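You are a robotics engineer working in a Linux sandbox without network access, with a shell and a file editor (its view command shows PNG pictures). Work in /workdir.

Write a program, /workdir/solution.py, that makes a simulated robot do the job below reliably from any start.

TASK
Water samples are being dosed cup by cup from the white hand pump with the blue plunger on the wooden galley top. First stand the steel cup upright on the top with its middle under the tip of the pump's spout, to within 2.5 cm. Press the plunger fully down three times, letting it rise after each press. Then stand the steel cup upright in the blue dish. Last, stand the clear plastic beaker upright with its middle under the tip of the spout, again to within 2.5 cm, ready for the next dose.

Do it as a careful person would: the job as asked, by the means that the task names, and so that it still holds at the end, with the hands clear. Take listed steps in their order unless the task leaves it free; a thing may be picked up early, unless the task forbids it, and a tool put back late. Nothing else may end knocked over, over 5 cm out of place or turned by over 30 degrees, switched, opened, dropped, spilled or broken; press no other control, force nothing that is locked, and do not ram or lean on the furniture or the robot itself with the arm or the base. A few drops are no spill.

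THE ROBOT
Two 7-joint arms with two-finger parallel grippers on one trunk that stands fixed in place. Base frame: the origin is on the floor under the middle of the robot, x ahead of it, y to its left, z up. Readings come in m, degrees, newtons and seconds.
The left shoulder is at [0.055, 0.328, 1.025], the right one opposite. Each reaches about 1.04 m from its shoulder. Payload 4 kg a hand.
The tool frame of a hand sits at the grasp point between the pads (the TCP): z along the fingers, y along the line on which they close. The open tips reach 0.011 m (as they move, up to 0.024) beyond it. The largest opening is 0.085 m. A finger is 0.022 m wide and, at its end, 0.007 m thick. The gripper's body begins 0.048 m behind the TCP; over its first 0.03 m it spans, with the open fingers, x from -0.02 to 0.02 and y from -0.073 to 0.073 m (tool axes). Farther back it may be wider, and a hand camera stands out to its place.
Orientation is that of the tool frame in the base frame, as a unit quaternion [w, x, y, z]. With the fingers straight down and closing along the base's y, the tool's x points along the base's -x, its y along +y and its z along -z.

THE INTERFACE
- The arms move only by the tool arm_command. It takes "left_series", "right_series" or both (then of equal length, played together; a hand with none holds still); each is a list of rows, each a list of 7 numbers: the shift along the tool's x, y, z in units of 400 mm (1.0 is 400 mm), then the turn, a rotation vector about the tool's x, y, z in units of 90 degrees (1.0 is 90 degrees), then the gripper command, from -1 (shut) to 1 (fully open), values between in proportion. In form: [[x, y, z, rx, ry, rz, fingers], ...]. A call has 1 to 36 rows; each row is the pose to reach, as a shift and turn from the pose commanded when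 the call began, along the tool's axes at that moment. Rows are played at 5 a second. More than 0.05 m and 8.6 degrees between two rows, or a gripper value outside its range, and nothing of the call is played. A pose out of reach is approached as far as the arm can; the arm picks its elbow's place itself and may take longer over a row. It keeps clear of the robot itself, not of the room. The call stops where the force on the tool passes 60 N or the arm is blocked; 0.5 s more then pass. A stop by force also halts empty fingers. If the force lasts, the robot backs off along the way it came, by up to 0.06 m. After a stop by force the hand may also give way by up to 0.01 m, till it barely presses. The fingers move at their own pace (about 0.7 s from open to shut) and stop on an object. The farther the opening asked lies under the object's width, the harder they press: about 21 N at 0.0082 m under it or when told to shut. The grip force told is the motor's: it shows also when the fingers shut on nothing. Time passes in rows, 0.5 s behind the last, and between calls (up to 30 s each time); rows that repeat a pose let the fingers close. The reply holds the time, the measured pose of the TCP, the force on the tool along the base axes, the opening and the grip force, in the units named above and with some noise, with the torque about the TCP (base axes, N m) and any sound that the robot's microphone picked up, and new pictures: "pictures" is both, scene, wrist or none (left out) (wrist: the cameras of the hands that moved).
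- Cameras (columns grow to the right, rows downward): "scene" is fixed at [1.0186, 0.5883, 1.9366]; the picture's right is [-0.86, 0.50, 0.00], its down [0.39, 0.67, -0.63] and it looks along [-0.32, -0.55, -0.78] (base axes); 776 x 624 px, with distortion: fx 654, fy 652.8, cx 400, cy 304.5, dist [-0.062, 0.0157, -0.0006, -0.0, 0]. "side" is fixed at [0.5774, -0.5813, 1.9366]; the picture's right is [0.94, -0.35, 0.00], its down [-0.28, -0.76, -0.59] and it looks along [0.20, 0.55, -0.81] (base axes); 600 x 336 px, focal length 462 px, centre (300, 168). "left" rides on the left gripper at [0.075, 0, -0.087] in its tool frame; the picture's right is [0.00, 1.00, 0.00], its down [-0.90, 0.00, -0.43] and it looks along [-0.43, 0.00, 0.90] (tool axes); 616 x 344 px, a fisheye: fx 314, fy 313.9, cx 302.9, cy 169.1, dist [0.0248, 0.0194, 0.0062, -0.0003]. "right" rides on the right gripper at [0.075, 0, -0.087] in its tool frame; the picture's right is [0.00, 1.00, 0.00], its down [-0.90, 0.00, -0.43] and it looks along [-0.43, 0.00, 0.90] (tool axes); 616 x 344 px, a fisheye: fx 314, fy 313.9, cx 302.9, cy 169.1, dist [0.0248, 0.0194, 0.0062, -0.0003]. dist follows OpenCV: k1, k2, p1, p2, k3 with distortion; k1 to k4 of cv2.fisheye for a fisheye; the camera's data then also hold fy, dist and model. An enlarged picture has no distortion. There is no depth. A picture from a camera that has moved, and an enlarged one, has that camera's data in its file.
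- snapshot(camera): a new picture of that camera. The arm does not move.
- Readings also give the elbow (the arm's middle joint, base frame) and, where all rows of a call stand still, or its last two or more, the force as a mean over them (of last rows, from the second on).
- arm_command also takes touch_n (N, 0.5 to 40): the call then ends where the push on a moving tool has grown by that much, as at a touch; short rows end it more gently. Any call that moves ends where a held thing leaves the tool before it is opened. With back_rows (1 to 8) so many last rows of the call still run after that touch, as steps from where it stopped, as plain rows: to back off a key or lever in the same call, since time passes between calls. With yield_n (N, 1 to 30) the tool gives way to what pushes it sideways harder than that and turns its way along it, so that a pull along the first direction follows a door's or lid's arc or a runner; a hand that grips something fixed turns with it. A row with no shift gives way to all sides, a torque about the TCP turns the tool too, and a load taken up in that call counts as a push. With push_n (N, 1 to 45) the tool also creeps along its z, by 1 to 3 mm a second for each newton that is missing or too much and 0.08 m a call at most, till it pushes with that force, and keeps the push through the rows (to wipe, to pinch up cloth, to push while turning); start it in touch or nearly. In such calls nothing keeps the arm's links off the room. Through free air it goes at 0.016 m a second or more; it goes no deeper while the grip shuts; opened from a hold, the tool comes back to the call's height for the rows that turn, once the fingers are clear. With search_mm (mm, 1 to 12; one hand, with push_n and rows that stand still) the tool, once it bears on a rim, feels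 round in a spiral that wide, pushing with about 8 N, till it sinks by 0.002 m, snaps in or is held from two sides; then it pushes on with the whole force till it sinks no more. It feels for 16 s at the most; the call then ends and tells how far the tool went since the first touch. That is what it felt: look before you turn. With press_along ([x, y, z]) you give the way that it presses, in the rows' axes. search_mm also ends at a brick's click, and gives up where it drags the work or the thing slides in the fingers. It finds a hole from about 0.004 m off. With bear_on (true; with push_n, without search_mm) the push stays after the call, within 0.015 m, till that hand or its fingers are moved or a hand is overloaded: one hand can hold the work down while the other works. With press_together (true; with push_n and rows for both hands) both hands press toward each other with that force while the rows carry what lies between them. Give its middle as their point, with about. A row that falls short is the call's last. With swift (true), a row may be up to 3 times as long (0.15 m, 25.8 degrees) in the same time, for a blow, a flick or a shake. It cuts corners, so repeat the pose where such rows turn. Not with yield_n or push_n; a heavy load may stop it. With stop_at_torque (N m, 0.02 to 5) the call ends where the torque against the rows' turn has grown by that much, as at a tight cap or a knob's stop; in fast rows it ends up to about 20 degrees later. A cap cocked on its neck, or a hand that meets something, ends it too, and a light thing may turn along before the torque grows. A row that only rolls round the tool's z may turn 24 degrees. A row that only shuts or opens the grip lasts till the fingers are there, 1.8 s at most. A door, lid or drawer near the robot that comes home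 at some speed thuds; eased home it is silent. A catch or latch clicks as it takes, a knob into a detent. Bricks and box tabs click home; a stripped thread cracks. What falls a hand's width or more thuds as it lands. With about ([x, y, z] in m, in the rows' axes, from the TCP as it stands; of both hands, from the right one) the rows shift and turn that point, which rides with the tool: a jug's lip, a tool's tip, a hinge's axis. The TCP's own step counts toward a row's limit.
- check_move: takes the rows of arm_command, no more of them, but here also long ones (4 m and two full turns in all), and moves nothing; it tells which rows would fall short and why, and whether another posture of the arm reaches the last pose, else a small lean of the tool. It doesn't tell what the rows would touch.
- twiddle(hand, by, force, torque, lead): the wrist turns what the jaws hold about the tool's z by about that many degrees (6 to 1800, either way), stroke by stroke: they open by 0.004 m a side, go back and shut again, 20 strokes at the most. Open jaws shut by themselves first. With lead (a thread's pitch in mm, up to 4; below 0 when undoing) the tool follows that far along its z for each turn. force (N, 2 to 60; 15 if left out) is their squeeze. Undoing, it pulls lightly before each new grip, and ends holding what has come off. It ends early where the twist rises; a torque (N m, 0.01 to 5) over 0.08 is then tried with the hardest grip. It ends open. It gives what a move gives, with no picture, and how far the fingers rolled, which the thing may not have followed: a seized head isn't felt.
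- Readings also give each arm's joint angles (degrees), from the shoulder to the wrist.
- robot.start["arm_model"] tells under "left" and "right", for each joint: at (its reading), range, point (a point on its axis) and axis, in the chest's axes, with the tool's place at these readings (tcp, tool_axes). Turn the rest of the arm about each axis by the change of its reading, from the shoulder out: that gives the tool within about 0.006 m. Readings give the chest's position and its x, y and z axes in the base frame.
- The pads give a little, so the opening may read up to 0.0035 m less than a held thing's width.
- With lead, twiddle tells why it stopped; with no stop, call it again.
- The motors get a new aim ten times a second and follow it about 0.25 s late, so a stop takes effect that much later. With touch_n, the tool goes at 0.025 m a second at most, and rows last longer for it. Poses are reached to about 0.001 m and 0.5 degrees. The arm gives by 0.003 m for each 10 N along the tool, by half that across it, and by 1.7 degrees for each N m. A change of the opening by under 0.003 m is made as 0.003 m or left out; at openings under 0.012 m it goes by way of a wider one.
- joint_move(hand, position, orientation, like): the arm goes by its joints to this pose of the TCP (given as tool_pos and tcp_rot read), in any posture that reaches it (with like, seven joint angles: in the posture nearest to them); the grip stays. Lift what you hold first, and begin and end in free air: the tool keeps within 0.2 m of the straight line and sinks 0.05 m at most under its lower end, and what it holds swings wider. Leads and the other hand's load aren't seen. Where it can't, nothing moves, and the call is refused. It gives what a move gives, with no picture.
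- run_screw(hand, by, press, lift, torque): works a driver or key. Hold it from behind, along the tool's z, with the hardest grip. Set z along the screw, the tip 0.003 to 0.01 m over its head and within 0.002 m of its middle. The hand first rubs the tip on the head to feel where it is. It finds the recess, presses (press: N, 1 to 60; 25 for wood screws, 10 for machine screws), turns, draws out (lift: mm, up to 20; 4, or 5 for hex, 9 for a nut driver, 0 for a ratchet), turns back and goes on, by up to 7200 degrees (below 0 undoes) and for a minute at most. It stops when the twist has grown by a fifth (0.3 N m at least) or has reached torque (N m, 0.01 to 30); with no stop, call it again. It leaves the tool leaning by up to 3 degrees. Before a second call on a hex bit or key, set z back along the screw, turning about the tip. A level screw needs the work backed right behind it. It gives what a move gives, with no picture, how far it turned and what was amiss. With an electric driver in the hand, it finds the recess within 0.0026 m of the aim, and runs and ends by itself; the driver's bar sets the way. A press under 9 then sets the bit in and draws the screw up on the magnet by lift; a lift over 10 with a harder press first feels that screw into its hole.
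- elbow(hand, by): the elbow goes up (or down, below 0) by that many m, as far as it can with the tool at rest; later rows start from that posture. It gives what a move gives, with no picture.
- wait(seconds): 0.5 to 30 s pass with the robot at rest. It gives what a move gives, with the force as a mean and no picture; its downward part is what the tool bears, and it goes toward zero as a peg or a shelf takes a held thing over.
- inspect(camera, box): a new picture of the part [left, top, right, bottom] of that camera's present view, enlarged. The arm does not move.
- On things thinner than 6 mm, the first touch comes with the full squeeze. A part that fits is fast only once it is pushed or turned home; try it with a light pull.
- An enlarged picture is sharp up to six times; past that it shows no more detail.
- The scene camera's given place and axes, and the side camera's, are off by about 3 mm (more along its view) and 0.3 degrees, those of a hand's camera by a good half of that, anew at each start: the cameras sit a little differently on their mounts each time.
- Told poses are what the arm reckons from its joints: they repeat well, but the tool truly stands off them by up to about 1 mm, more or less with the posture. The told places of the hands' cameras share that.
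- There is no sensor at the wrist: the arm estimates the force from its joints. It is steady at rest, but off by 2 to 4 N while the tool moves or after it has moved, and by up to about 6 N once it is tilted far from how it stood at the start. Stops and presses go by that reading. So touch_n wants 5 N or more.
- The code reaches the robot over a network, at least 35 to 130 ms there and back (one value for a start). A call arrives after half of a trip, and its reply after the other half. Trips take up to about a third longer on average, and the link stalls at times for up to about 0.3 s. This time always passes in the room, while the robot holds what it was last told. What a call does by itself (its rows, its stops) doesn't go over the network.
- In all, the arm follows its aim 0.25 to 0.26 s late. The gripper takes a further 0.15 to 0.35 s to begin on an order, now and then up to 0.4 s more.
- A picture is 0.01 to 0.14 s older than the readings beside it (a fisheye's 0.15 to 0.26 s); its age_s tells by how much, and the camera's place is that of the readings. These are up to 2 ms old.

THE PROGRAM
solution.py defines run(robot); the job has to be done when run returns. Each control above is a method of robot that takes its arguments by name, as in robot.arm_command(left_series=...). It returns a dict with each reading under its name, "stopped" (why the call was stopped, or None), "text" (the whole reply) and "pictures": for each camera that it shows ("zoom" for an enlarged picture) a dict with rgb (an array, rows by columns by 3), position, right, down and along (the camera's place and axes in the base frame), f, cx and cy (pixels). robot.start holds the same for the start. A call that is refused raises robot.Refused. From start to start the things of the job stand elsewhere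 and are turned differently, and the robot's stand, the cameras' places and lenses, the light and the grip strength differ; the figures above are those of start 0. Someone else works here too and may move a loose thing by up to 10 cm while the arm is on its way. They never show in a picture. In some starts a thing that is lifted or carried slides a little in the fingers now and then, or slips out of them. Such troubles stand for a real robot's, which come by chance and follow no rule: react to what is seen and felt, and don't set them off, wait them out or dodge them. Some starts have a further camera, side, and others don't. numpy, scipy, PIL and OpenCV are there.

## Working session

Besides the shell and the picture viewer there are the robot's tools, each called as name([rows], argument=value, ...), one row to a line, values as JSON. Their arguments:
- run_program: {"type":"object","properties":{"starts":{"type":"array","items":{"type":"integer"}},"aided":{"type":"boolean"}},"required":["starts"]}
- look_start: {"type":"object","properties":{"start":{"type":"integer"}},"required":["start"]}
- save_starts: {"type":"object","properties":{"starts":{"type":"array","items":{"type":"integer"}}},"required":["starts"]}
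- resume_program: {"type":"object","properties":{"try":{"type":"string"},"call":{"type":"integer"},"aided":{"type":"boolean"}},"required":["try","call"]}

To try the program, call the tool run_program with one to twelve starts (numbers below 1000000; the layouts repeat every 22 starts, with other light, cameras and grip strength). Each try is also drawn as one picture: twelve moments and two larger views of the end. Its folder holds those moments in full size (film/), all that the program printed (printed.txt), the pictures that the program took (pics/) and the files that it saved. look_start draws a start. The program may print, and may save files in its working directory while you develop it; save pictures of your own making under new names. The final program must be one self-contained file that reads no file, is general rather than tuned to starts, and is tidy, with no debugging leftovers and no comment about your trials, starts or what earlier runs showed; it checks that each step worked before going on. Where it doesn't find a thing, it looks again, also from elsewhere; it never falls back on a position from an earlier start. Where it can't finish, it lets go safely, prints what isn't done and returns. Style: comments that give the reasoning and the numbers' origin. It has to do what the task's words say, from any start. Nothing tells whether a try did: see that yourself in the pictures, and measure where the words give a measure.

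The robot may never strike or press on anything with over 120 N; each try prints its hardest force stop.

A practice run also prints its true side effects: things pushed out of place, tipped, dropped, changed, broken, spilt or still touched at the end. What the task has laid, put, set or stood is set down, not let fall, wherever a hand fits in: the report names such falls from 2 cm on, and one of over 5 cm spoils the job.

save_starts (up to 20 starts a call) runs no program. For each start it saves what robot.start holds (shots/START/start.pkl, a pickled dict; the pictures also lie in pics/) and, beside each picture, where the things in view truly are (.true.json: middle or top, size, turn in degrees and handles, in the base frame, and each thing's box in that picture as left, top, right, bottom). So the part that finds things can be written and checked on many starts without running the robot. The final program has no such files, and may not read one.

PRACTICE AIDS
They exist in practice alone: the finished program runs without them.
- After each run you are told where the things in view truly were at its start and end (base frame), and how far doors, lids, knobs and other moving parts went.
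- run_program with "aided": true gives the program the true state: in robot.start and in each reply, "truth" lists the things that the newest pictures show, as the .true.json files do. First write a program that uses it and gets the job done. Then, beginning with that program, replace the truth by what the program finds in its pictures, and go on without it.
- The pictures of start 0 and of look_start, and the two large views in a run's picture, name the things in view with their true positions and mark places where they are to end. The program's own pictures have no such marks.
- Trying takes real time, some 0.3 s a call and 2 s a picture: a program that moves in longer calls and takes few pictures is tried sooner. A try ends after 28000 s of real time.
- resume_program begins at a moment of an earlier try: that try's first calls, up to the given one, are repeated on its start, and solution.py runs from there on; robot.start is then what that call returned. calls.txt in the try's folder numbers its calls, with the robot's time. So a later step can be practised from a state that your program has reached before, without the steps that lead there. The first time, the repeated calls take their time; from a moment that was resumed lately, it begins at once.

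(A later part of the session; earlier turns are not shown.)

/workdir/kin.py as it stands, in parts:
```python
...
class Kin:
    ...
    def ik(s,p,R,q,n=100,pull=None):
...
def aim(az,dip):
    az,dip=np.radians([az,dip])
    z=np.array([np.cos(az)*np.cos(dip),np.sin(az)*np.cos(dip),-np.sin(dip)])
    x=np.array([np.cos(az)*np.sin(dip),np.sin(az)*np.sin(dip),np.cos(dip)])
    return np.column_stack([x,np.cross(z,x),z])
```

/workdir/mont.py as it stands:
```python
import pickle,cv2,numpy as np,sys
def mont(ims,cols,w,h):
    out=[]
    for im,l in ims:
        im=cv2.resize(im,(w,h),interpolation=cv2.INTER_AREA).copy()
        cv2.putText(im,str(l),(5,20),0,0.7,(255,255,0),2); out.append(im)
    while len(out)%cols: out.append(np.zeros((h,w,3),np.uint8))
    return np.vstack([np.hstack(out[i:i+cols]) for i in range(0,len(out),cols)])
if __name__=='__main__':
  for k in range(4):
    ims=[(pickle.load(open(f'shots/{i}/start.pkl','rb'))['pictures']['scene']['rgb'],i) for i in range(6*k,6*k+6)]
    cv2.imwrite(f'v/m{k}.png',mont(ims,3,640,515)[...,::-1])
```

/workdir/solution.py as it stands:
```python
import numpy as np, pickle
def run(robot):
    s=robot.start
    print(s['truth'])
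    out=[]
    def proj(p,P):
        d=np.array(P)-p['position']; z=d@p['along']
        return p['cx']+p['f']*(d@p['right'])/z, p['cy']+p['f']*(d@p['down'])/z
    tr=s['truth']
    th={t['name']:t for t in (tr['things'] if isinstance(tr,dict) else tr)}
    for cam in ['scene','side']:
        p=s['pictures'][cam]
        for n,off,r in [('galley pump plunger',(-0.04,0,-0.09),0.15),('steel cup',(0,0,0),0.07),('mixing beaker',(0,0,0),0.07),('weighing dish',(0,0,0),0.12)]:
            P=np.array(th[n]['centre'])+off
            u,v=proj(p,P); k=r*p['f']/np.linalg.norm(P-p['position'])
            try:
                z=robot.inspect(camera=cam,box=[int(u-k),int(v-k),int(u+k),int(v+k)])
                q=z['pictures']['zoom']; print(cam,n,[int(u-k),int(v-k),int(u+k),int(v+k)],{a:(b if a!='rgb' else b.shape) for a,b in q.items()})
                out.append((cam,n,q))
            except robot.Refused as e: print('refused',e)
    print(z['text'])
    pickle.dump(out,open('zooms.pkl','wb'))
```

View /workdir/v/a.png

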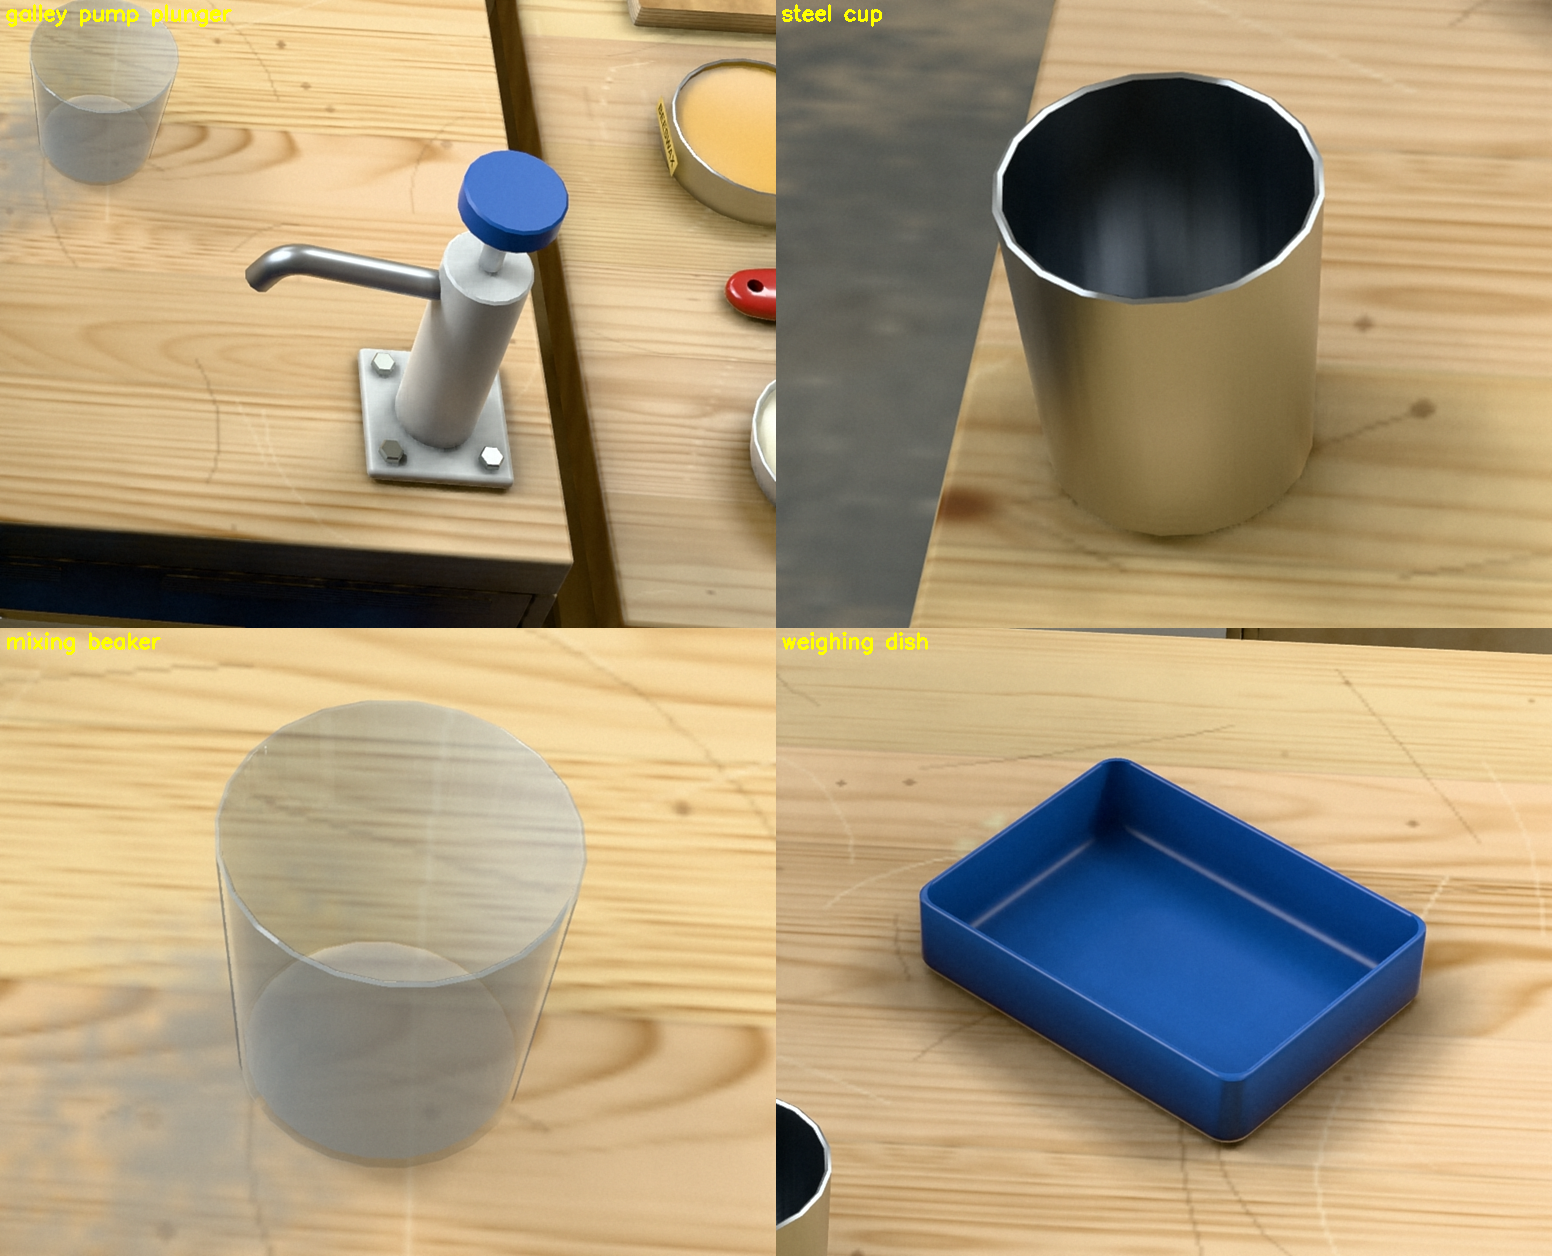

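```bash
cd /workdir; cat > t3.py <<'E'
import pickle,numpy as np,cv2
np.set_printoptions(precision=4,suppress=True)
Z=pickle.load(open('runs/004_start8/zooms.pkl','rb'))
def ray(q,u,v): return q['along']+q['right']*(u-q['cx'])/q['f']+q['down']*(v-q['cy'])/q['f']
def hit(q,u,v,ax,val):
    r=ray(q,u,v); return q['position']+r*(val-q['position'][ax])/r[ax]
q=Z[0][2]
for n,(u,v) in dict(tip=(255,281),bend=(293,259),bend2=(275,263),root=(440,286),captop=(514,190),barreltop=(487,268),foot=(440,415)).items(): print(n,hit(q,u,v,1,-0.3))
print('cap',hit(q,460,190,2,1.095),hit(q,568,195,2,1.095))
print('barrel',hit(q,440,265,2,1.04),hit(q,533,275,2,1.04))
print('plate',[hit(q,u,v,2,0.906) for u,v in [(360,349),(366,473),(514,484)]])
print('tube',np.linalg.norm(hit(q,370,259,1,-.3)-hit(q,366,286,1,-.3)), 27*0.9/q['f'])
q=Z[1][2]
print('cup rim',[hit(q,u-776,v,2,0.98) for u,v in [(993,195),(1324,180),(1160,72),(1160,304)]])
print('cup foot',[hit(q,u-776,v,2,0.9) for u,v in [(1055,470),(1313,440),(1180,535)]])
q=Z[2][2]
print('bk rim',[hit(q,u,v-628,2,0.975) for u,v in [(216,835),(586,850),(400,700),(400,988)]])
print('bk foot',[hit(q,u,v-628,2,0.9) for u,v in [(240,1050),(525,1060),(385,1166)]])
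q=Z[3][2]
print('dish rim',[hit(q,u-776,v-628,2,0.935) for u,v in [(920,893),(1117,758),(1426,927),(1232,1080)]])
E
python3 t3.py
```

```text
tip [ 0.859  -0.3     1.0098]
bend [ 0.874  -0.3     1.0295]
bend2 [ 0.8663 -0.3     1.0254]
root [ 0.9427 -0.3     1.0148]
captop [ 0.9602 -0.3     1.0912]
barreltop [ 0.9606 -0.3     1.0315]
foot [ 0.9634 -0.3     0.9004]
cap [ 0.9361 -0.3044  1.095 ] [ 0.9816 -0.3038  1.095 ]
barrel [ 0.9375 -0.3057  1.04  ] [ 0.9782 -0.308   1.04  ]
plate [array([ 0.9253, -0.2686,  0.906 ]), array([ 0.9228, -0.3371,  0.906 ]), array([ 0.9937, -0.3379,  0.906 ])]
tube 0.021964966368330615 0.012683996241778892
cup rim [array([ 0.5567, -0.0142,  0.98  ]), array([ 0.6276, -0.0046,  0.98  ]), array([0.5875, 0.0267, 0.98  ]), array([ 0.5972, -0.0442,  0.98  ])]
cup foot [array([ 0.5648, -0.0212,  0.9   ]), array([ 0.6219, -0.0079,  0.9   ]), array([ 0.5956, -0.0387,  0.9   ])]
bk rim [array([ 0.7495, -0.1417,  0.975 ]), array([ 0.8289, -0.1403,  0.975 ]), array([ 0.7885, -0.1003,  0.975 ]), array([ 0.7896, -0.1804,  0.975 ])]
bk foot [array([ 0.7572, -0.1421,  0.9   ]), array([ 0.8215, -0.1404,  0.9   ]), array([ 0.7905, -0.1718,  0.9   ])]
dish rim [array([0.6377, 0.188 , 0.935 ]), array([0.708 , 0.2763, 0.935 ]), array([0.8297, 0.1816, 0.935 ]), array([0.7594, 0.0923, 0.935 ])]
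```

```bash
cd /workdir; cat kin.py > solution.py; cat >> solution.py <<'E'
import pickle
np.set_printoptions(precision=4,suppress=True,linewidth=170)
def quatR(q): return Rot.from_quat(np.roll(q,-1)).as_matrix()
def Rquat(R): return np.roll(Rot.from_matrix(R).as_quat(),1).tolist()
class Arm:
    def __init__(s,robot,h): s.r=robot; s.h=h; s.last=robot.start; s.k=Kin(robot.start,h); s.g=1; s.log=[]
    def pose(s): return np.array(s.last[s.h+'_tool_pos']),quatR(s.last[s.h+'_tcp_rot'])
    def show(s,n=''):
        l=s.last;h=s.h
        print(n,'t',l['time'],l[h+'_tool_pos'],'F',l[h+'_ft_force'],'w',l[h+'_width'],l[h+'_grip_force'],'q',l[h+'_joint angles'],'el',l[h+'_elbow'],l['stopped'])
    def go(s,p,R=None,step=0.03,g=None,hold=0,name='',**kw):
        p0,R0=s.pose(); R=R0 if R is None else R
        if g is not None: s.g=g
        rv=Rot.from_matrix(R0.T@R).as_rotvec(); d=R0.T@(np.array(p)-p0)
        n=int(max(1,np.ceil(np.linalg.norm(d)/step),np.ceil(np.linalg.norm(rv)/0.12)))
        rows=[[*(d*t/0.4),*(rv*t/(np.pi/2)),s.g] for t in np.arange(1,n+1)/n]
        rows+=[rows[-1]]*hold
        s.last=s.r.arm_command(**{s.h+'_series':[[float(x) for x in r] for r in rows]},**kw); s.show(name)
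        if kw.get('pictures'): s.log.append((name,s.last))
def run(robot):
    th={t['name']:t for t in robot.start['truth']}
    a=Arm(robot,'right'); D=30
    cup=np.array(th['steel cup']['centre']); cup[2]=0.955
    pump=np.array(th['galley pump plunger']['centre'])
    p=np.array([0.6,-0.25,1.16]); R=aim(10,45)
    q,e=a.k.ik(p,R,np.radians([0,10,0,100,0,-30,0])); print(np.degrees(q),e)
    a.last=robot.joint_move(hand='right',position=p.tolist(),orientation=Rquat(R),like=np.degrees(q).tolist()); a.show('jm'); print(a.last['text'])
    a.go(p,pictures='both',name='ready')
    R=aim(45,D); z=R[:,2]
    a.go(cup-0.06*z+[0,0,0.08],R,pictures='both',name='stand')
    a.go(cup-0.06*z,R,pictures='wrist',name='near')
    a.go(cup,R,step=0.01,pictures='both',touch_n=8,name='in')
    a.go(cup,R,g=-1,hold=3,pictures='wrist',name='shut'); print(a.last['text'])
    a.go(cup+[0,0,0.11],R,step=0.015,pictures='both',name='lift')
    spot=np.array([0.86,-0.3,0.955]); R=aim(0,D)
    a.go(spot+[-0.08,0,0.11],R,step=0.02,name='carry')
    a.go(spot+[-0.08,0,0.01],R,step=0.015,pictures='both',name='low')
    a.go(spot+[0,0,0.01],R,step=0.01,pictures='both',name='under')
    a.go(spot+[0,0,-0.01],R,step=0.003,touch_n=6,name='down'); print(a.last['text'])
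    a.go(a.pose()[0],R,g=1,hold=3,name='open')
    a.go(spot-0.07*R[:,2],R,step=0.015,pictures='both',name='back')
    a.go(spot+[-0.06,0,0.19],R,step=0.03,g=-1,pictures='both',name='up')
    top=np.array([pump[0]-0.015,pump[1],1.092+0.0215])
    a.go(top+[0,0,0.015],R,pictures='both',name='over')
    for i in range(14):
        a.go(a.pose()[0]+[0,0,-0.004],R,hold=2,name='step')
        if a.last['right_ft_force'][2]>40 or a.last['stopped']: break
    print(a.last['text'])
    a.go(a.pose()[0],R,pictures='both',name='bottom')
    a.go(top+[0,0,0.015],R,step=0.015,pictures='both',name='rise');print(a.last['text'])
    print([t for t in a.last['truth'] if 'plunger' in t['name']])
    a.go(top+[0,0,-0.045],R,step=0.005,touch_n=35,name='press2',pictures='both');print(a.last['text'])
    a.go(top+[0,0,0.015],R,step=0.015,pictures='both',name='rise')
    a.go(top+[-0.15,0,0.05],R,pictures='both',name='away')
    pickle.dump(a.log,open('log.pkl','wb'))
E
```

```text
(no output)
```

run_program(starts=[8], aided=true)

```text
start 8: the program ran to its end; ended at 64 s after 34 calls; force stops 0; side effects: water pump plunger was pressed out of turn; picture: runs/005_start8/film.png
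truly, at the start (base frame, m): steel cup middle [0.592, -0.01, 0.94], turned -36.0 degrees; galley top top [0.78, 0.02, 0.9], turned -90.0 degrees; galley pump plunger middle [0.96, -0.3, 1.084], slid to -0.0 (shut 0.0, open 0.03); weighing dish middle [0.732, 0.185, 0.917], turned -127.0 degrees; mixing beaker middle [0.789, -0.139, 0.938], turned 56.0 degrees; filter cleaning crank middle [0.443, -0.568, 1.125], turned to 0.0 degrees (shut 0.0, open 360.0)
truly, at the end (base frame, m): steel cup middle [0.861, -0.302, 0.94], turned -81.0 degrees; galley top top [0.78, 0.02, 0.9], turned -90.0 degrees; galley pump plunger middle [0.96, -0.3, 1.084], slid to -0.0 (shut 0.0, open 0.03); weighing dish middle [0.732, 0.185, 0.917], turned -127.0 degrees; mixing beaker middle [0.789, -0.139, 0.938], turned 56.0 degrees; cross screwdriver middle [0.776, -0.514, 0.955], turned -176.0 degrees; spanner middle [0.807, -0.61, 0.944], turned 175.0 degrees; pliers middle [1.026, -0.596, 0.948], turned 95.0 degrees; filter cleaning crank middle [0.443, -0.568, 1.125], turned to 0.0 degrees (shut 0.0, open 360.0); tape measure middle [0.696, -0.692, 0.973], turned 175.0 degrees
truly, parts that move: galley pump plunger slides from 0 (shut) to 30 (open) mm: -0 at the start, -0 to 30 on the way, -0 at the end; filter cleaning crank turns from 0 (shut) to 360 (open) degrees: 0 at the start, 0 to 0 on the way, 0 at the end; cutlery drawer slides from 0 (shut) to 320 (open) mm: 0 at the start, 0 to 0 on the way, 0 at the end
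1.0, -1.4, 13.0] w 0.0 35.3 q [-14.0, 54.6, -45.9, 53.7, -105.3, -31.1, 134.3] el [0.389, -0.4191, 1.272] None
rise t 58.2 [0.9455, -0.2996, 1.1156] F [-0.4, 0.3, 2.7] w 0.0 35.1 q [-13.5, 54.9, -50.6, 47.6, -110.0, -37.5, 143.2] el [0.3901, -0.417, 1.2711] None
time: 58.2
left_tool_pos: [0.3743, 0.335, 1.1296]
left_tcp_rot: [0.001, 0.002, 1.0, 0.0]
left_ft_force: [0.4, 0.9, 1.0]
left_moment: [-0.04, 0.15, 0.01]
left_width: 0.0852
left_grip_force: 0.1
left_joint angles: [81.8, 18.6, 109.9, 92.8, -17.5, 93.5, -151.9]
left_elbow: [0.0939, 0.1941, 1.4221]
right_tool_pos: [0.9455, -0.2996, 1.1156]
right_tcp_rot: [0.0, 0.872, -0.001, 0.49]
right_ft_force: [-0.4, 0.3, 2.7]
right_moment: [0.1, 0.12, -0.14]
right_width: 0.0
right_grip_force: 35.1
right_joint angles: [-13.5, 54.9, -50.6, 47.6, -110.0, -37.5, 143.2]
right_elbow: [0.3901, -0.417, 1.2711]
right joints allow a turn about the tool's z of: [350.0, -30.0]
chest position: [-0.0004, -0.0, 1.0248]
chest axes: [[1.0, 0.0, 0.0002], [0.0, 1.0, 0.0], [-0.0002, 0.0, 1.0]]
stops so far: 1
[{'name': 'galley pump plunger', 'centre': [0.96, -0.3, 1.083], 'handles': [[0.96, -0.3, 1.094]], 'moves': 'slides', 'axis': [0.0, 0.0, -1.0], 'now': 0.0008, 'shut_open': [0.0, 0.03]}]
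press2 t 60.9 [0.9447, -0.2996, 1.0854] F [-0.5, 0.1, 16.9] w 0.0 35.3 q [-14.1, 53.9, -44.1, 56.1, -102.0, -28.4, 129.7] el [0.3861, -0.419, 1.276] None
time: 60.9
left_tool_pos: [0.374, 0.3352, 1.1297]
left_tcp_rot: [0.001, 0.001, 1.0, 0.0]
left_ft_force: [0.6, 0.9, 0.9]
left_moment: [-0.04, 0.19, 0.01]
left_width: 0.0852
left_grip_force: 0.0
left_joint angles: [81.8, 18.6, 109.9, 92.8, -17.5, 93.5, -151.9]
left_elbow: [0.0939, 0.1941, 1.4221]
right_tool_pos: [0.9447, -0.2996, 1.0854]
right_tcp_rot: [0.001, 0.859, 0.001, 0.512]
right_ft_force: [-0.5, 0.1, 16.9]
right_moment: [0.16, 0.22, 0.03]
right_width: 0.0
right_grip_force: 35.3
right_joint angles: [-14.1, 53.9, -44.1, 56.1, -102.0, -28.4, 129.7]
right_elbow: [0.3861, -0.419, 1.276]
right joints allow a turn about the tool's z of: [340.0, -40.0]
chest position: [-0.0006, 0.0001, 1.0248]
chest axes: [[1.0, 0.0, 0.0005], [0.0, 1.0, -0.0002], [-0.0005, 0.0002, 1.0]]
heard: click
stops so far: 1
rise t 62.1 [0.9458, -0.2997, 1.1118] F [-1.7, -0.2, 3.5] w 0.0 34.5 q [-13.8, 55.2, -51.0, 48.0, -109.5, -37.2, 143.1] el [0.3909, -0.4201, 1.2689] None
away t 64.0 [0.7957, -0.3006, 1.1616] F [1.2, 0.1, 0.8] w 0.0 36.6 q [-25.5, 31.2, -48.1, 82.6, -107.5, -27.6, 121.7] el [0.2501, -0.4289, 1.3871] None
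```

```bash
cd /workdir; grep -E " t [0-9]|heard|stops so" runs/005_start8/printed.txt | cut -c1-200; cat > t4.py <<'E'
import pickle,numpy as np,cv2
from mont import mont
L=pickle.load(open('runs/005_start8/log.pkl','rb'))
cv2.imwrite('v/a.png',mont([(r['pictures']['right']['rgb'],n) for n,r in L][:12],3,616,344)[...,::-1])
print([(n,list(r['pictures'])) for n,r in L][:3])
E
python3 t4.py
```

```text
jm t 7.9 [0.5996, -0.2499, 1.1597] F [-1.7, -1.8, 0.4] w 0.0852 0.1 q [8.6, 2.6, 1.6, 99.6, -4.1, 32.9, 5.6] el [0.0802, -0.332, 1.4451] None
ready t 8.7 [0.6004, -0.2497, 1.1608] F [-1.4, -1.4, 0.1] w 0.0852 0.2 q [8.6, 2.7, 1.7, 99.3, -4.2, 33.1, 5.7] el [0.0809, -0.332, 1.445] None
stand t 11.4 [0.5551, -0.047, 1.0645] F [0.3, -2.2, 2.5] w 0.0852 0.1 q [-36.5, 33.0, -76.3, 119.7, -47.4, -13.4, 78.0] el [0.2339, -0.4711, 1.3809] None
near t 13.3 [0.5565, -0.0483, 1.045] F [-0.2, 0.0, 2.6] w 0.0852 0.0 q [-34.5, 35.2, -74.0, 121.3, -38.2, -16.1, 71.5] el [0.2501, -0.4729, 1.3722] stopped in row 3 (right hand): the arm was blocked (
in t 18.0 [0.5923, -0.0093, 0.9547] F [0.1, -0.2, 1.4] w 0.0852 0.1 q [-21.2, 53.0, -66.9, 119.0, -29.1, -30.8, 72.1] el [0.367, -0.4589, 1.283] None
shut t 19.9 [0.5916, -0.0107, 0.9556] F [0.2, -0.2, 1.0] w 0.0689 44.5 q [-21.5, 52.7, -66.9, 119.1, -29.2, -30.6, 72.0] el [0.365, -0.46, 1.2841] None
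stops so far: 1
lift t 22.1 [0.591, -0.0101, 1.0648] F [-0.1, -0.4, -0.4] w 0.0689 44.5 q [-23.8, 32.5, -64.2, 111.9, -44.9, -10.2, 73.9] el [0.2589, -0.428, 1.383] None
carry t 26.4 [0.781, -0.3007, 1.0641] F [1.4, 0.1, -0.3] w 0.0689 44.9 q [-20.3, 32.7, -36.3, 96.1, -69.9, -19.9, 79.7] el [0.2681, -0.4141, 1.3812] None
low t 28.4 [0.7791, -0.2985, 0.9705] F [-0.4, -0.7, -0.5] w 0.0689 44.6 q [-24.2, 45.7, -44.9, 102.6, -43.5, -34.8, 61.0] el [0.3289, -0.459, 1.322] None
under t 30.8 [0.8601, -0.3002, 0.9594] F [-0.4, -0.4, 0.0] w 0.0689 44.8 q [-17.5, 51.3, -37.4, 85.2, -54.3, -25.1, 73.2] el [0.369, -0.4348, 1.2909] None
down t 32.4 [0.86, -0.3007, 0.956] F [0.6, -0.9, 1.7] w 0.0689 44.3 q [-18.2, 52.1, -38.5, 85.9, -50.6, -26.5, 70.6] el [0.3709, -0.4399, 1.2859] stopped in row 5 (right hand): the force on the tool c
stops so far: 1
open t 33.7 [0.8601, -0.3007, 0.956] F [1.3, -1.3, 1.4] w 0.0852 0.1 q [-17.7, 51.7, -37.6, 85.5, -52.4, -25.6, 71.7] el [0.37, -0.4358, 1.2881] None
back t 35.3 [0.7996, -0.3006, 0.9904] F [0.9, -0.1, 0.8] w 0.0852 0.1 q [-22.3, 43.9, -42.2, 97.2, -51.3, -29.4, 67.5] el [0.3248, -0.4461, 1.331] None
up t 37.2 [0.7992, -0.2994, 1.1444] F [0.3, 0.6, 0.1] w 0.0 35.9 q [-23.4, 31.4, -44.2, 84.4, -103.5, -24.8, 116.4] el [0.2548, -0.4219, 1.386] None
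over t 38.8 [0.9451, -0.2988, 1.1275] F [-0.3, -1.2, 0.6] w 0.0 36.0 q [-13.8, 54.1, -50.5, 47.8, -110.6, -36.7, 143.5] el [0.386, -0.418, 1.275] None
step t 40.2 [0.9453, -0.2997, 1.1239] F [-0.4, -0.5, 0.7] w 0.0 35.7 q [-13.9, 54.0, -49.9, 48.6, -110.0, -35.9, 142.5] el [0.386, -0.4189, 1.2758] None
step t 41.4 [0.9455, -0.2994, 1.1197] F [0.2, 0.0, 2.0] w 0.0 36.0 q [-14.0, 54.1, -49.6, 49.2, -109.5, -35.4, 141.6] el [0.3859, -0.4191, 1.2748] None
step t 42.6 [0.945, -0.2999, 1.1162] F [0.1, -0.6, 2.2] w 0.0 34.5 q [-13.8, 53.9, -48.4, 50.4, -108.4, -34.4, 139.4] el [0.385, -0.4181, 1.2771] None
step t 43.8 [0.9452, -0.2999, 1.1138] F [0.6, 0.3, 4.2] w 0.0 34.9 q [-13.8, 54.0, -48.3, 50.5, -108.3, -34.3, 139.3] el [0.3861, -0.4182, 1.2759] None
step t 45.0 [0.9452, -0.2998, 1.1107] F [1.4, 0.0, 5.4] w 0.0 35.6 q [-14.2, 54.2, -48.7, 50.7, -108.4, -33.9, 139.9] el [0.3859, -0.4201, 1.2751] None
step t 46.2 [0.9452, -0.2997, 1.1078] F [1.7, 0.1, 6.0] w 0.0 34.6 q [-13.8, 54.1, -47.9, 51.0, -107.8, -33.8, 138.5] el [0.3871, -0.4181, 1.275] None
step t 47.4 [0.945, -0.2996, 1.1049] F [1.5, -0.9, 7.0] w 0.0 34.7 q [-14.2, 54.2, -48.0, 51.6, -107.6, -33.1, 138.5] el [0.386, -0.4201, 1.275] None
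step t 48.7 [0.9452, -0.2998, 1.1023] F [1.0, -0.8, 7.7] w 0.0 34.8 q [-13.8, 54.1, -47.1, 52.1, -106.8, -32.8, 136.9] el [0.3861, -0.4179, 1.275] None
step t 49.9 [0.9452, -0.2995, 1.0996] F [1.0, -1.2, 9.0] w 0.0 34.6 q [-14.0, 54.4, -47.4, 52.0, -107.1, -32.9, 137.1] el [0.3872, -0.4191, 1.2741] None
step t 51.2 [0.9448, -0.2999, 1.0965] F [0.9, -1.3, 10.1] w 0.0 35.0 q [-14.4, 54.4, -47.1, 52.9, -106.6, -31.7, 136.6] el [0.387, -0.4209, 1.2741] None
step t 52.6 [0.945, -0.2998, 1.0939] F [1.1, -2.1, 9.8] w 0.0 35.1 q [-13.9, 54.4, -46.6, 52.7, -106.3, -32.2, 136.0] el [0.3879, -0.419, 1.2729] None
step t 53.8 [0.9451, -0.2999, 1.091] F [1.1, -1.8, 11.8] w 0.0 34.4 q [-13.9, 54.4, -46.2, 53.3, -105.7, -31.6, 135.1] el [0.3879, -0.419, 1.2729] None
step t 55.0 [0.9451, -0.3, 1.0878] F [1.2, -1.3, 12.0] w 0.0 34.9 q [-14.4, 54.8, -46.9, 53.2, -106.3, -31.4, 136.2] el [0.3889, -0.4219, 1.2711] None
step t 56.2 [0.9451, -0.2999, 1.0859] F [0.9, -1.4, 12.9] w 0.0 35.1 q [-14.0, 54.6, -45.9, 53.7, -105.3, -31.1, 134.3] el [0.389, -0.4191, 1.272] None
stops so far: 1
bottom t 57.0 [0.9451, -0.2999, 1.0859] F [1.0, -1.4, 13.0] w 0.0 35.3 q [-14.0, 54.6, -45.9, 53.7, -105.3, -31.1, 134.3] el [0.389, -0.4191, 1.272] None
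rise t 58.2 [0.9455, -0.2996, 1.1156] F [-0.4, 0.3, 2.7] w 0.0 35.1 q [-13.5, 54.9, -50.6, 47.6, -110.0, -37.5, 143.2] el [0.3901, -0.417, 1.2711] None
stops so far: 1
press2 t 60.9 [0.9447, -0.2996, 1.0854] F [-0.5, 0.1, 16.9] w 0.0 35.3 q [-14.1, 53.9, -44.1, 56.1, -102.0, -28.4, 129.7] el [0.3861, -0.419, 1.276] None
heard: click
stops so far: 1
rise t 62.1 [0.9458, -0.2997, 1.1118] F [-1.7, -0.2, 3.5] w 0.0 34.5 q [-13.8, 55.2, -51.0, 48.0, -109.5, -37.2, 143.1] el [0.3909, -0.4201, 1.2689] None
away t 64.0 [0.7957, -0.3006, 1.1616] F [1.2, 0.1, 0.8] w 0.0 36.6 q [-25.5, 31.2, -48.1, 82.6, -107.5, -27.6, 121.7] el [0.2501, -0.4289, 1.3871] None
[('ready', ['scene', 'right']), ('stand', ['scene', 'right']), ('near', ['right'])]
```

View /workdir/v/a.png

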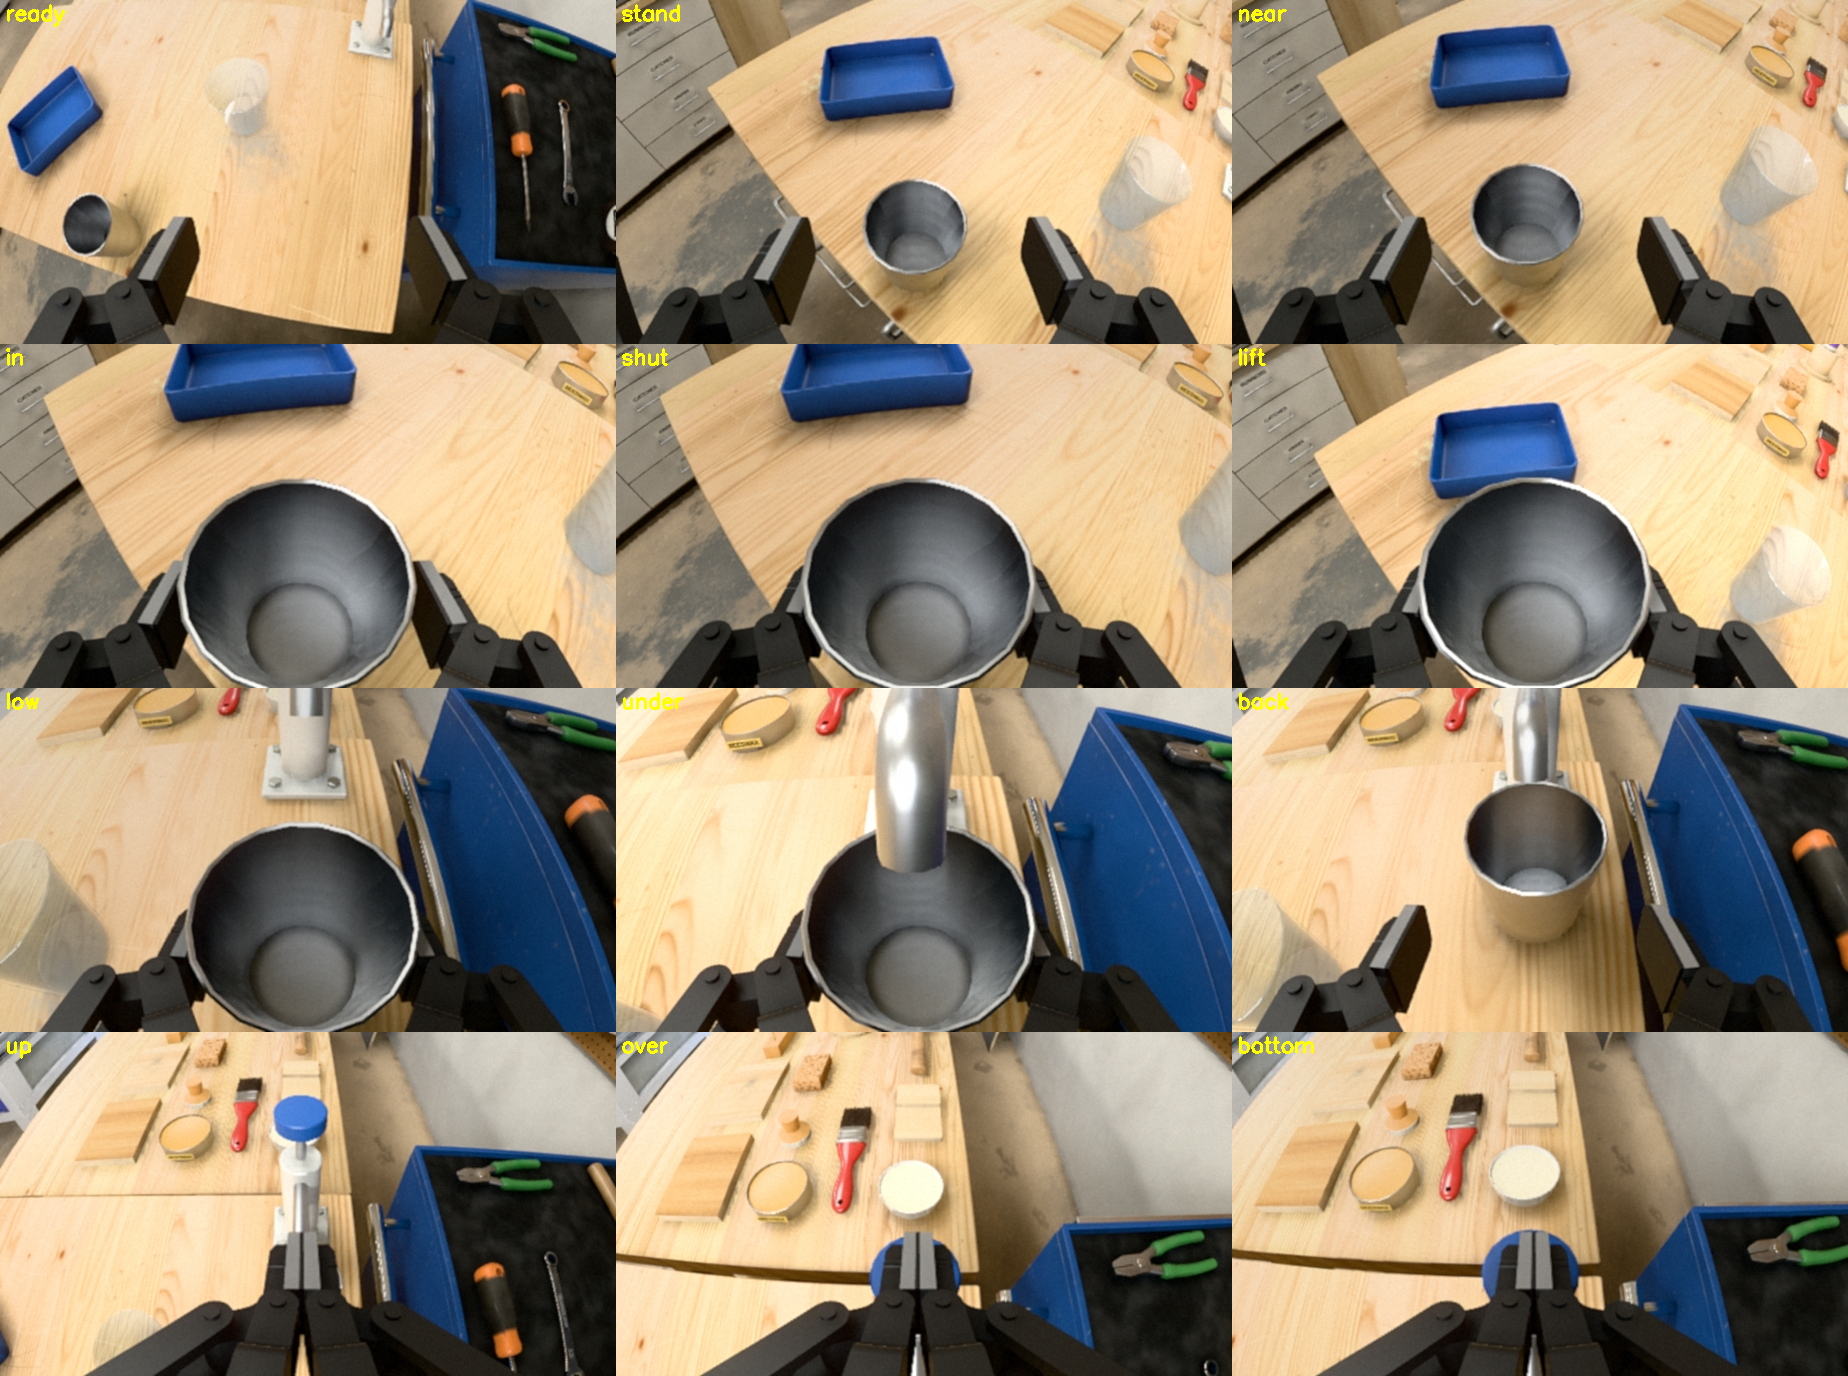

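View /workdir/runs/005_start8/film.png

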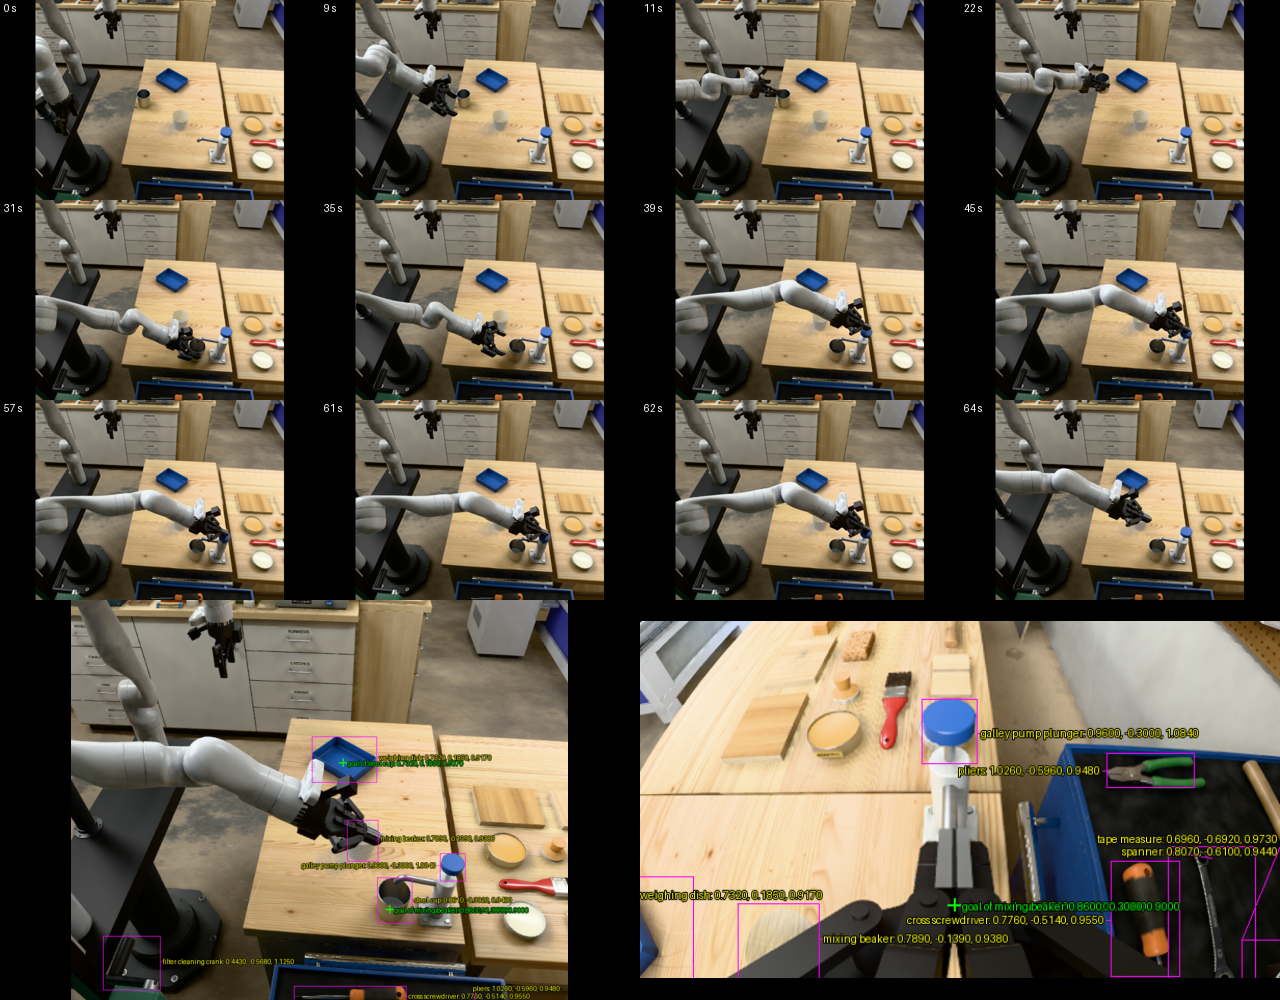

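```bash
cd /workdir; cat > t4.py <<'E'
import pickle,numpy as np,cv2
L=pickle.load(open('runs/005_start8/log.pkl','rb'))
for n,r in L:
    print(n,[ (t['now']) for t in r['truth'] if 'plunger' in t['name']],[(t['centre'],t['tilt']) for t in r['truth'] if 'cup' in t['name']], r['stopped'], [k for k in r if 'heard' in k or 'sound' in k])
print(L[2][1]['text']); print(list(L[-3][1]))
from mont import mont
ims=[]
for i in [1,2,4,6,9,12,24,28,34]:
    s=pickle.load(open(f'shots/{i}/start.pkl','rb')); ims.append((s['pictures']['side']['rgb'],i))
cv2.imwrite('v/a.png',mont(ims,3,600,336)[...,::-1])
E
python3 t4.py; cat runs/005_start8/calls.txt | head -8
```

```text
ready [-0.0] [([0.592, -0.01, 0.94], 0)] None []
stand [-0.0] [([0.592, -0.01, 0.94], 0)] None []
near [-0.0] [([0.592, -0.01, 0.94], 0)] stopped in row 3 (right hand): the arm was blocked (upper arm on something outside); the commanded pose is now the measured one []
in [-0.0] [([0.592, -0.01, 0.94], 0)] None []
shut [-0.0] [([0.593, -0.011, 0.94], 0)] None []
lift [-0.0] [([0.593, -0.01, 1.049], 0)] None []
low [-0.0] [([0.781, -0.3, 0.955], 1)] None []
under [-0.0] [([0.861, -0.302, 0.944], 0)] None []
back [-0.0] [([0.861, -0.302, 0.94], 0)] None []
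up [-0.0] [([0.861, -0.302, 0.94], 0)] None []
over [-0.0] [([0.861, -0.302, 0.94], 0)] None []
bottom [0.03] [([0.861, -0.302, 0.94], 0)] None []
rise [0.0008] [([0.861, -0.302, 0.94], 0)] None []
press2 [0.03] [([0.861, -0.302, 0.94], 0)] None ['heard']
rise [0.0046] [([0.861, -0.302, 0.94], 0)] None []
away [-0.0] [([0.861, -0.302, 0.94], 0)] None []
time: 13.3
left_tool_pos: [0.3744, 0.3351, 1.1296]
left_tcp_rot: [0.001, 0.002, 1.0, 0.0]
left_ft_force: [-0.4, -0.5, -0.3]
left_moment: [0.12, 0.05, 0.01]
left_width: 0.0852
left_grip_force: 0.1
left_joint angles: [81.9, 18.5, 109.9, 92.8, -17.5, 93.4, -152.0]
left_elbow: [0.094, 0.194, 1.422]
right_tool_pos: [0.5565, -0.0483, 1.045]
right_tcp_rot: [-0.185, 0.798, 0.335, 0.465]
right_ft_force: [-0.2, 0.0, 2.6]
right_moment: [-0.13, 0.21, -0.01]
right_width: 0.0852
right_grip_force: 0.0
right_joint angles: [-34.5, 35.2, -74.0, 121.3, -38.2, -16.1, 71.5]
right_elbow: [0.2501, -0.4729, 1.3722]
right joints allow a turn about the tool's z of: [320.0, -210.0]
the right upper arm leant on something, up to 29 N
chest position: [-0.0002, 0.0, 1.0247]
chest axes: [[1.0, 0.0, 0.0], [0.0, 1.0, 0.0], [0.0, 0.0, 1.0]]
stops so far: 1
stopped in row 3 (right hand): the arm was blocked (upper arm on something outside); the commanded pose is now the measured one
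['stopped', 'text', 'time', 'left_tool_pos', 'left_tcp_rot', 'left_ft_force', 'left_moment', 'left_width', 'left_grip_force', 'left_joint angles', 'left_elbow', 'right_tool_pos', 'right_tcp_rot', 'right_ft_force', 'right_moment', 'right_width', 'right_grip_force', 'right_joint angles', 'right_elbow', "right joints allow a turn about the tool's z of", 'chest position', 'chest axes', 'heard', 'stops so far', 'truth', 'pictures']
1 7.9 s joint_move
2 8.7 s arm_command
3 11.4 s arm_command
4 13.3 s arm_command
5 18.0 s arm_command
6 19.9 s arm_command
7 22.1 s arm_command
8 26.4 s arm_command
```

View /workdir/v/a.png

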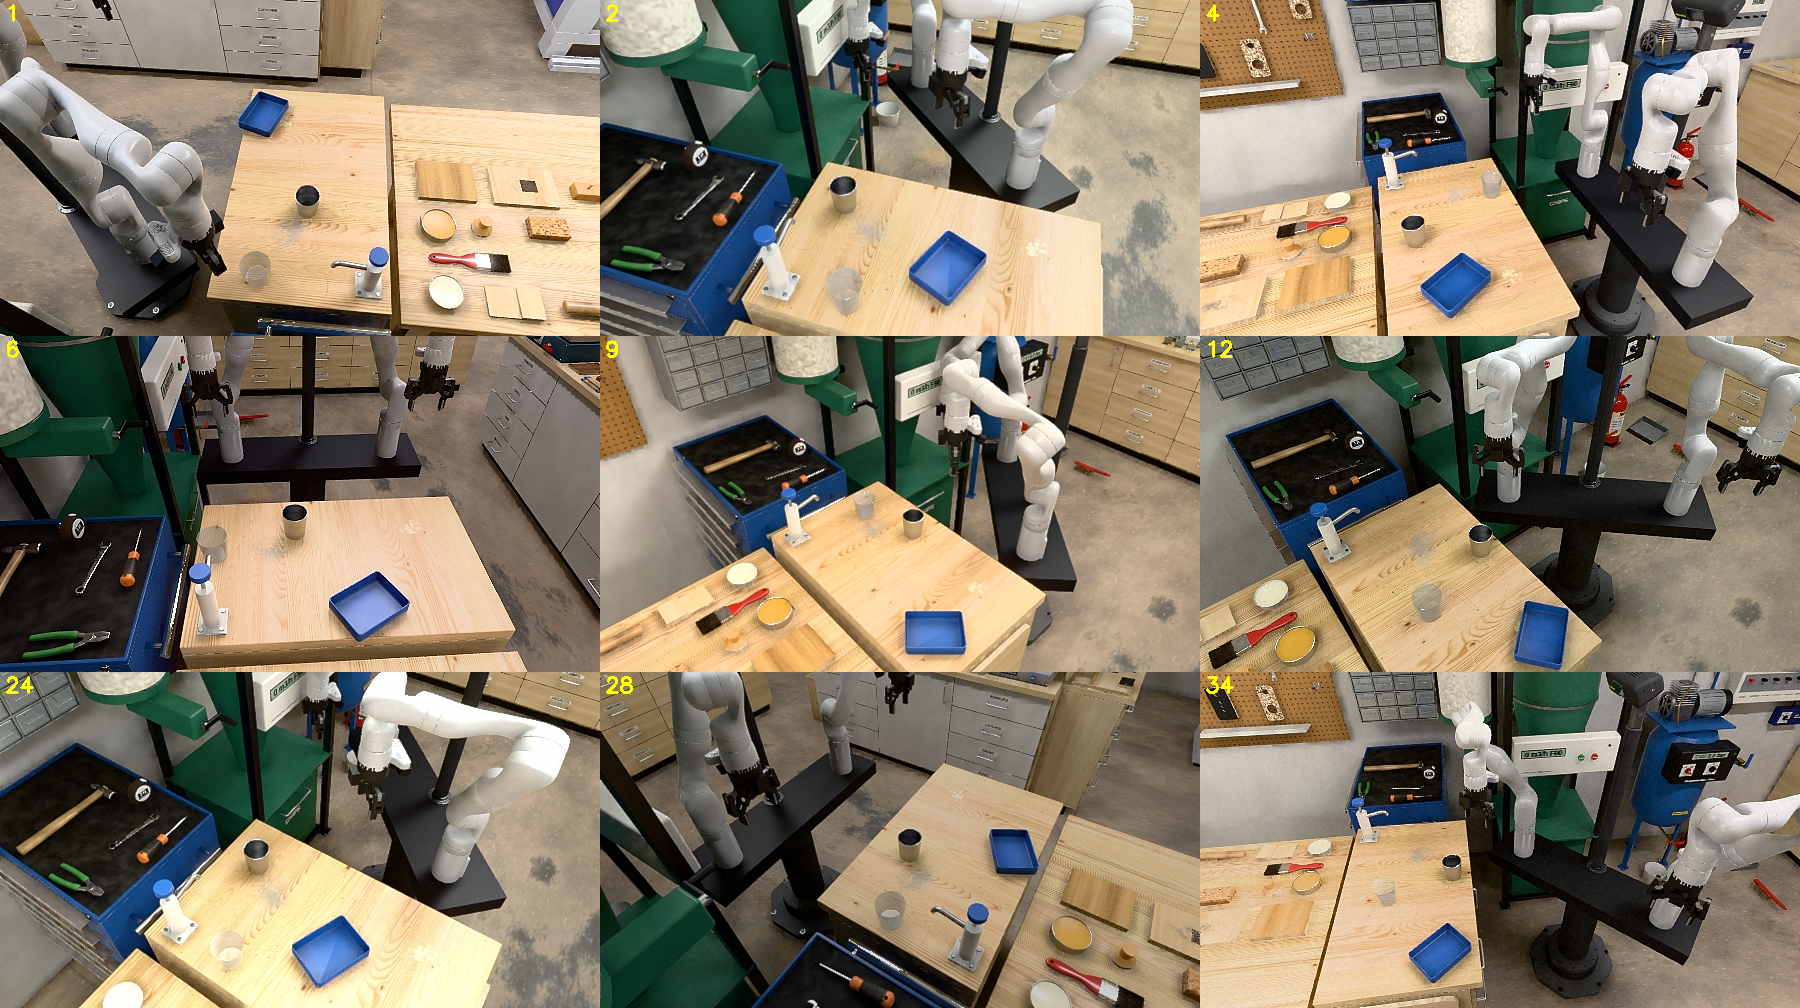

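```bash
cd /workdir; cat > cam.py <<'E'
import numpy as np,cv2,pickle
def project(q,P):
    d=np.asarray(P,float)-q['position']; z=d@q['along']; x=d@q['right']; y=d@q['down']
    m=q.get('model')
    if m=='fisheye':
        r=np.hypot(x,y)+1e-12; t=np.arctan2(r,z); k=q['dist']; t2=t*t
        s=t*(1+t2*(k[0]+t2*(k[1]+t2*(k[2]+t2*k[3]))))/r; x,y=x*s,y*s
    else:
        x,y=x/z,y/z
        if m=='radial':
            k=q['dist']; r2=x*x+y*y; s=1+r2*(k[0]+r2*(k[1]+r2*k[4]))
            x,y=x*s+2*k[2]*x*y+k[3]*(r2+2*x*x),y*s+k[2]*(r2+2*y*y)+2*k[3]*x*y
    return np.stack([q['cx']+q['f']*x,q['cy']+q.get('fy',q['f'])*y],-1)
def start(i): return pickle.load(open(f'shots/{i}/start.pkl','rb'))
E
cat > t5.py <<'E'
from cam import *
from mont import mont
# slices at constant height, from several default-stand starts
out=[]
for z in [0.9,1.15]:
  for i in [4,5,6,7]:
    q=start(i)['pictures']['scene']
    X,Y=np.meshgrid(np.linspace(0.7,-0.2,450),np.linspace(-0.2,-1.0,400)[::-1])
    uv=project(q,np.stack([X,Y,0*X+z],-1)).astype(np.float32)
    im=cv2.remap(q['rgb'],uv[...,0],uv[...,1],cv2.INTER_LINEAR)
    for x in np.arange(0.7,-0.2,-0.1): cv2.line(im,(int((0.7-x)*500),0),(int((0.7-x)*500),400),(255,0,0),1); cv2.putText(im,'%.1f'%x,(int((0.7-x)*500),395),0,0.4,(255,255,0))
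    for y in np.arange(-1,-0.2,0.1): cv2.line(im,(0,int((y+1)*500)),(450,int((y+1)*500)),(255,0,0),1); cv2.putText(im,'%.1f'%y,(0,int((y+1)*500)),0,0.4,(255,255,0))
    out.append((im,f'{i} z={z}'))
cv2.imwrite('v/a.png',mont(out,4,450,400)[...,::-1])
E
python3 t5.py
```

```text
(no output)
```

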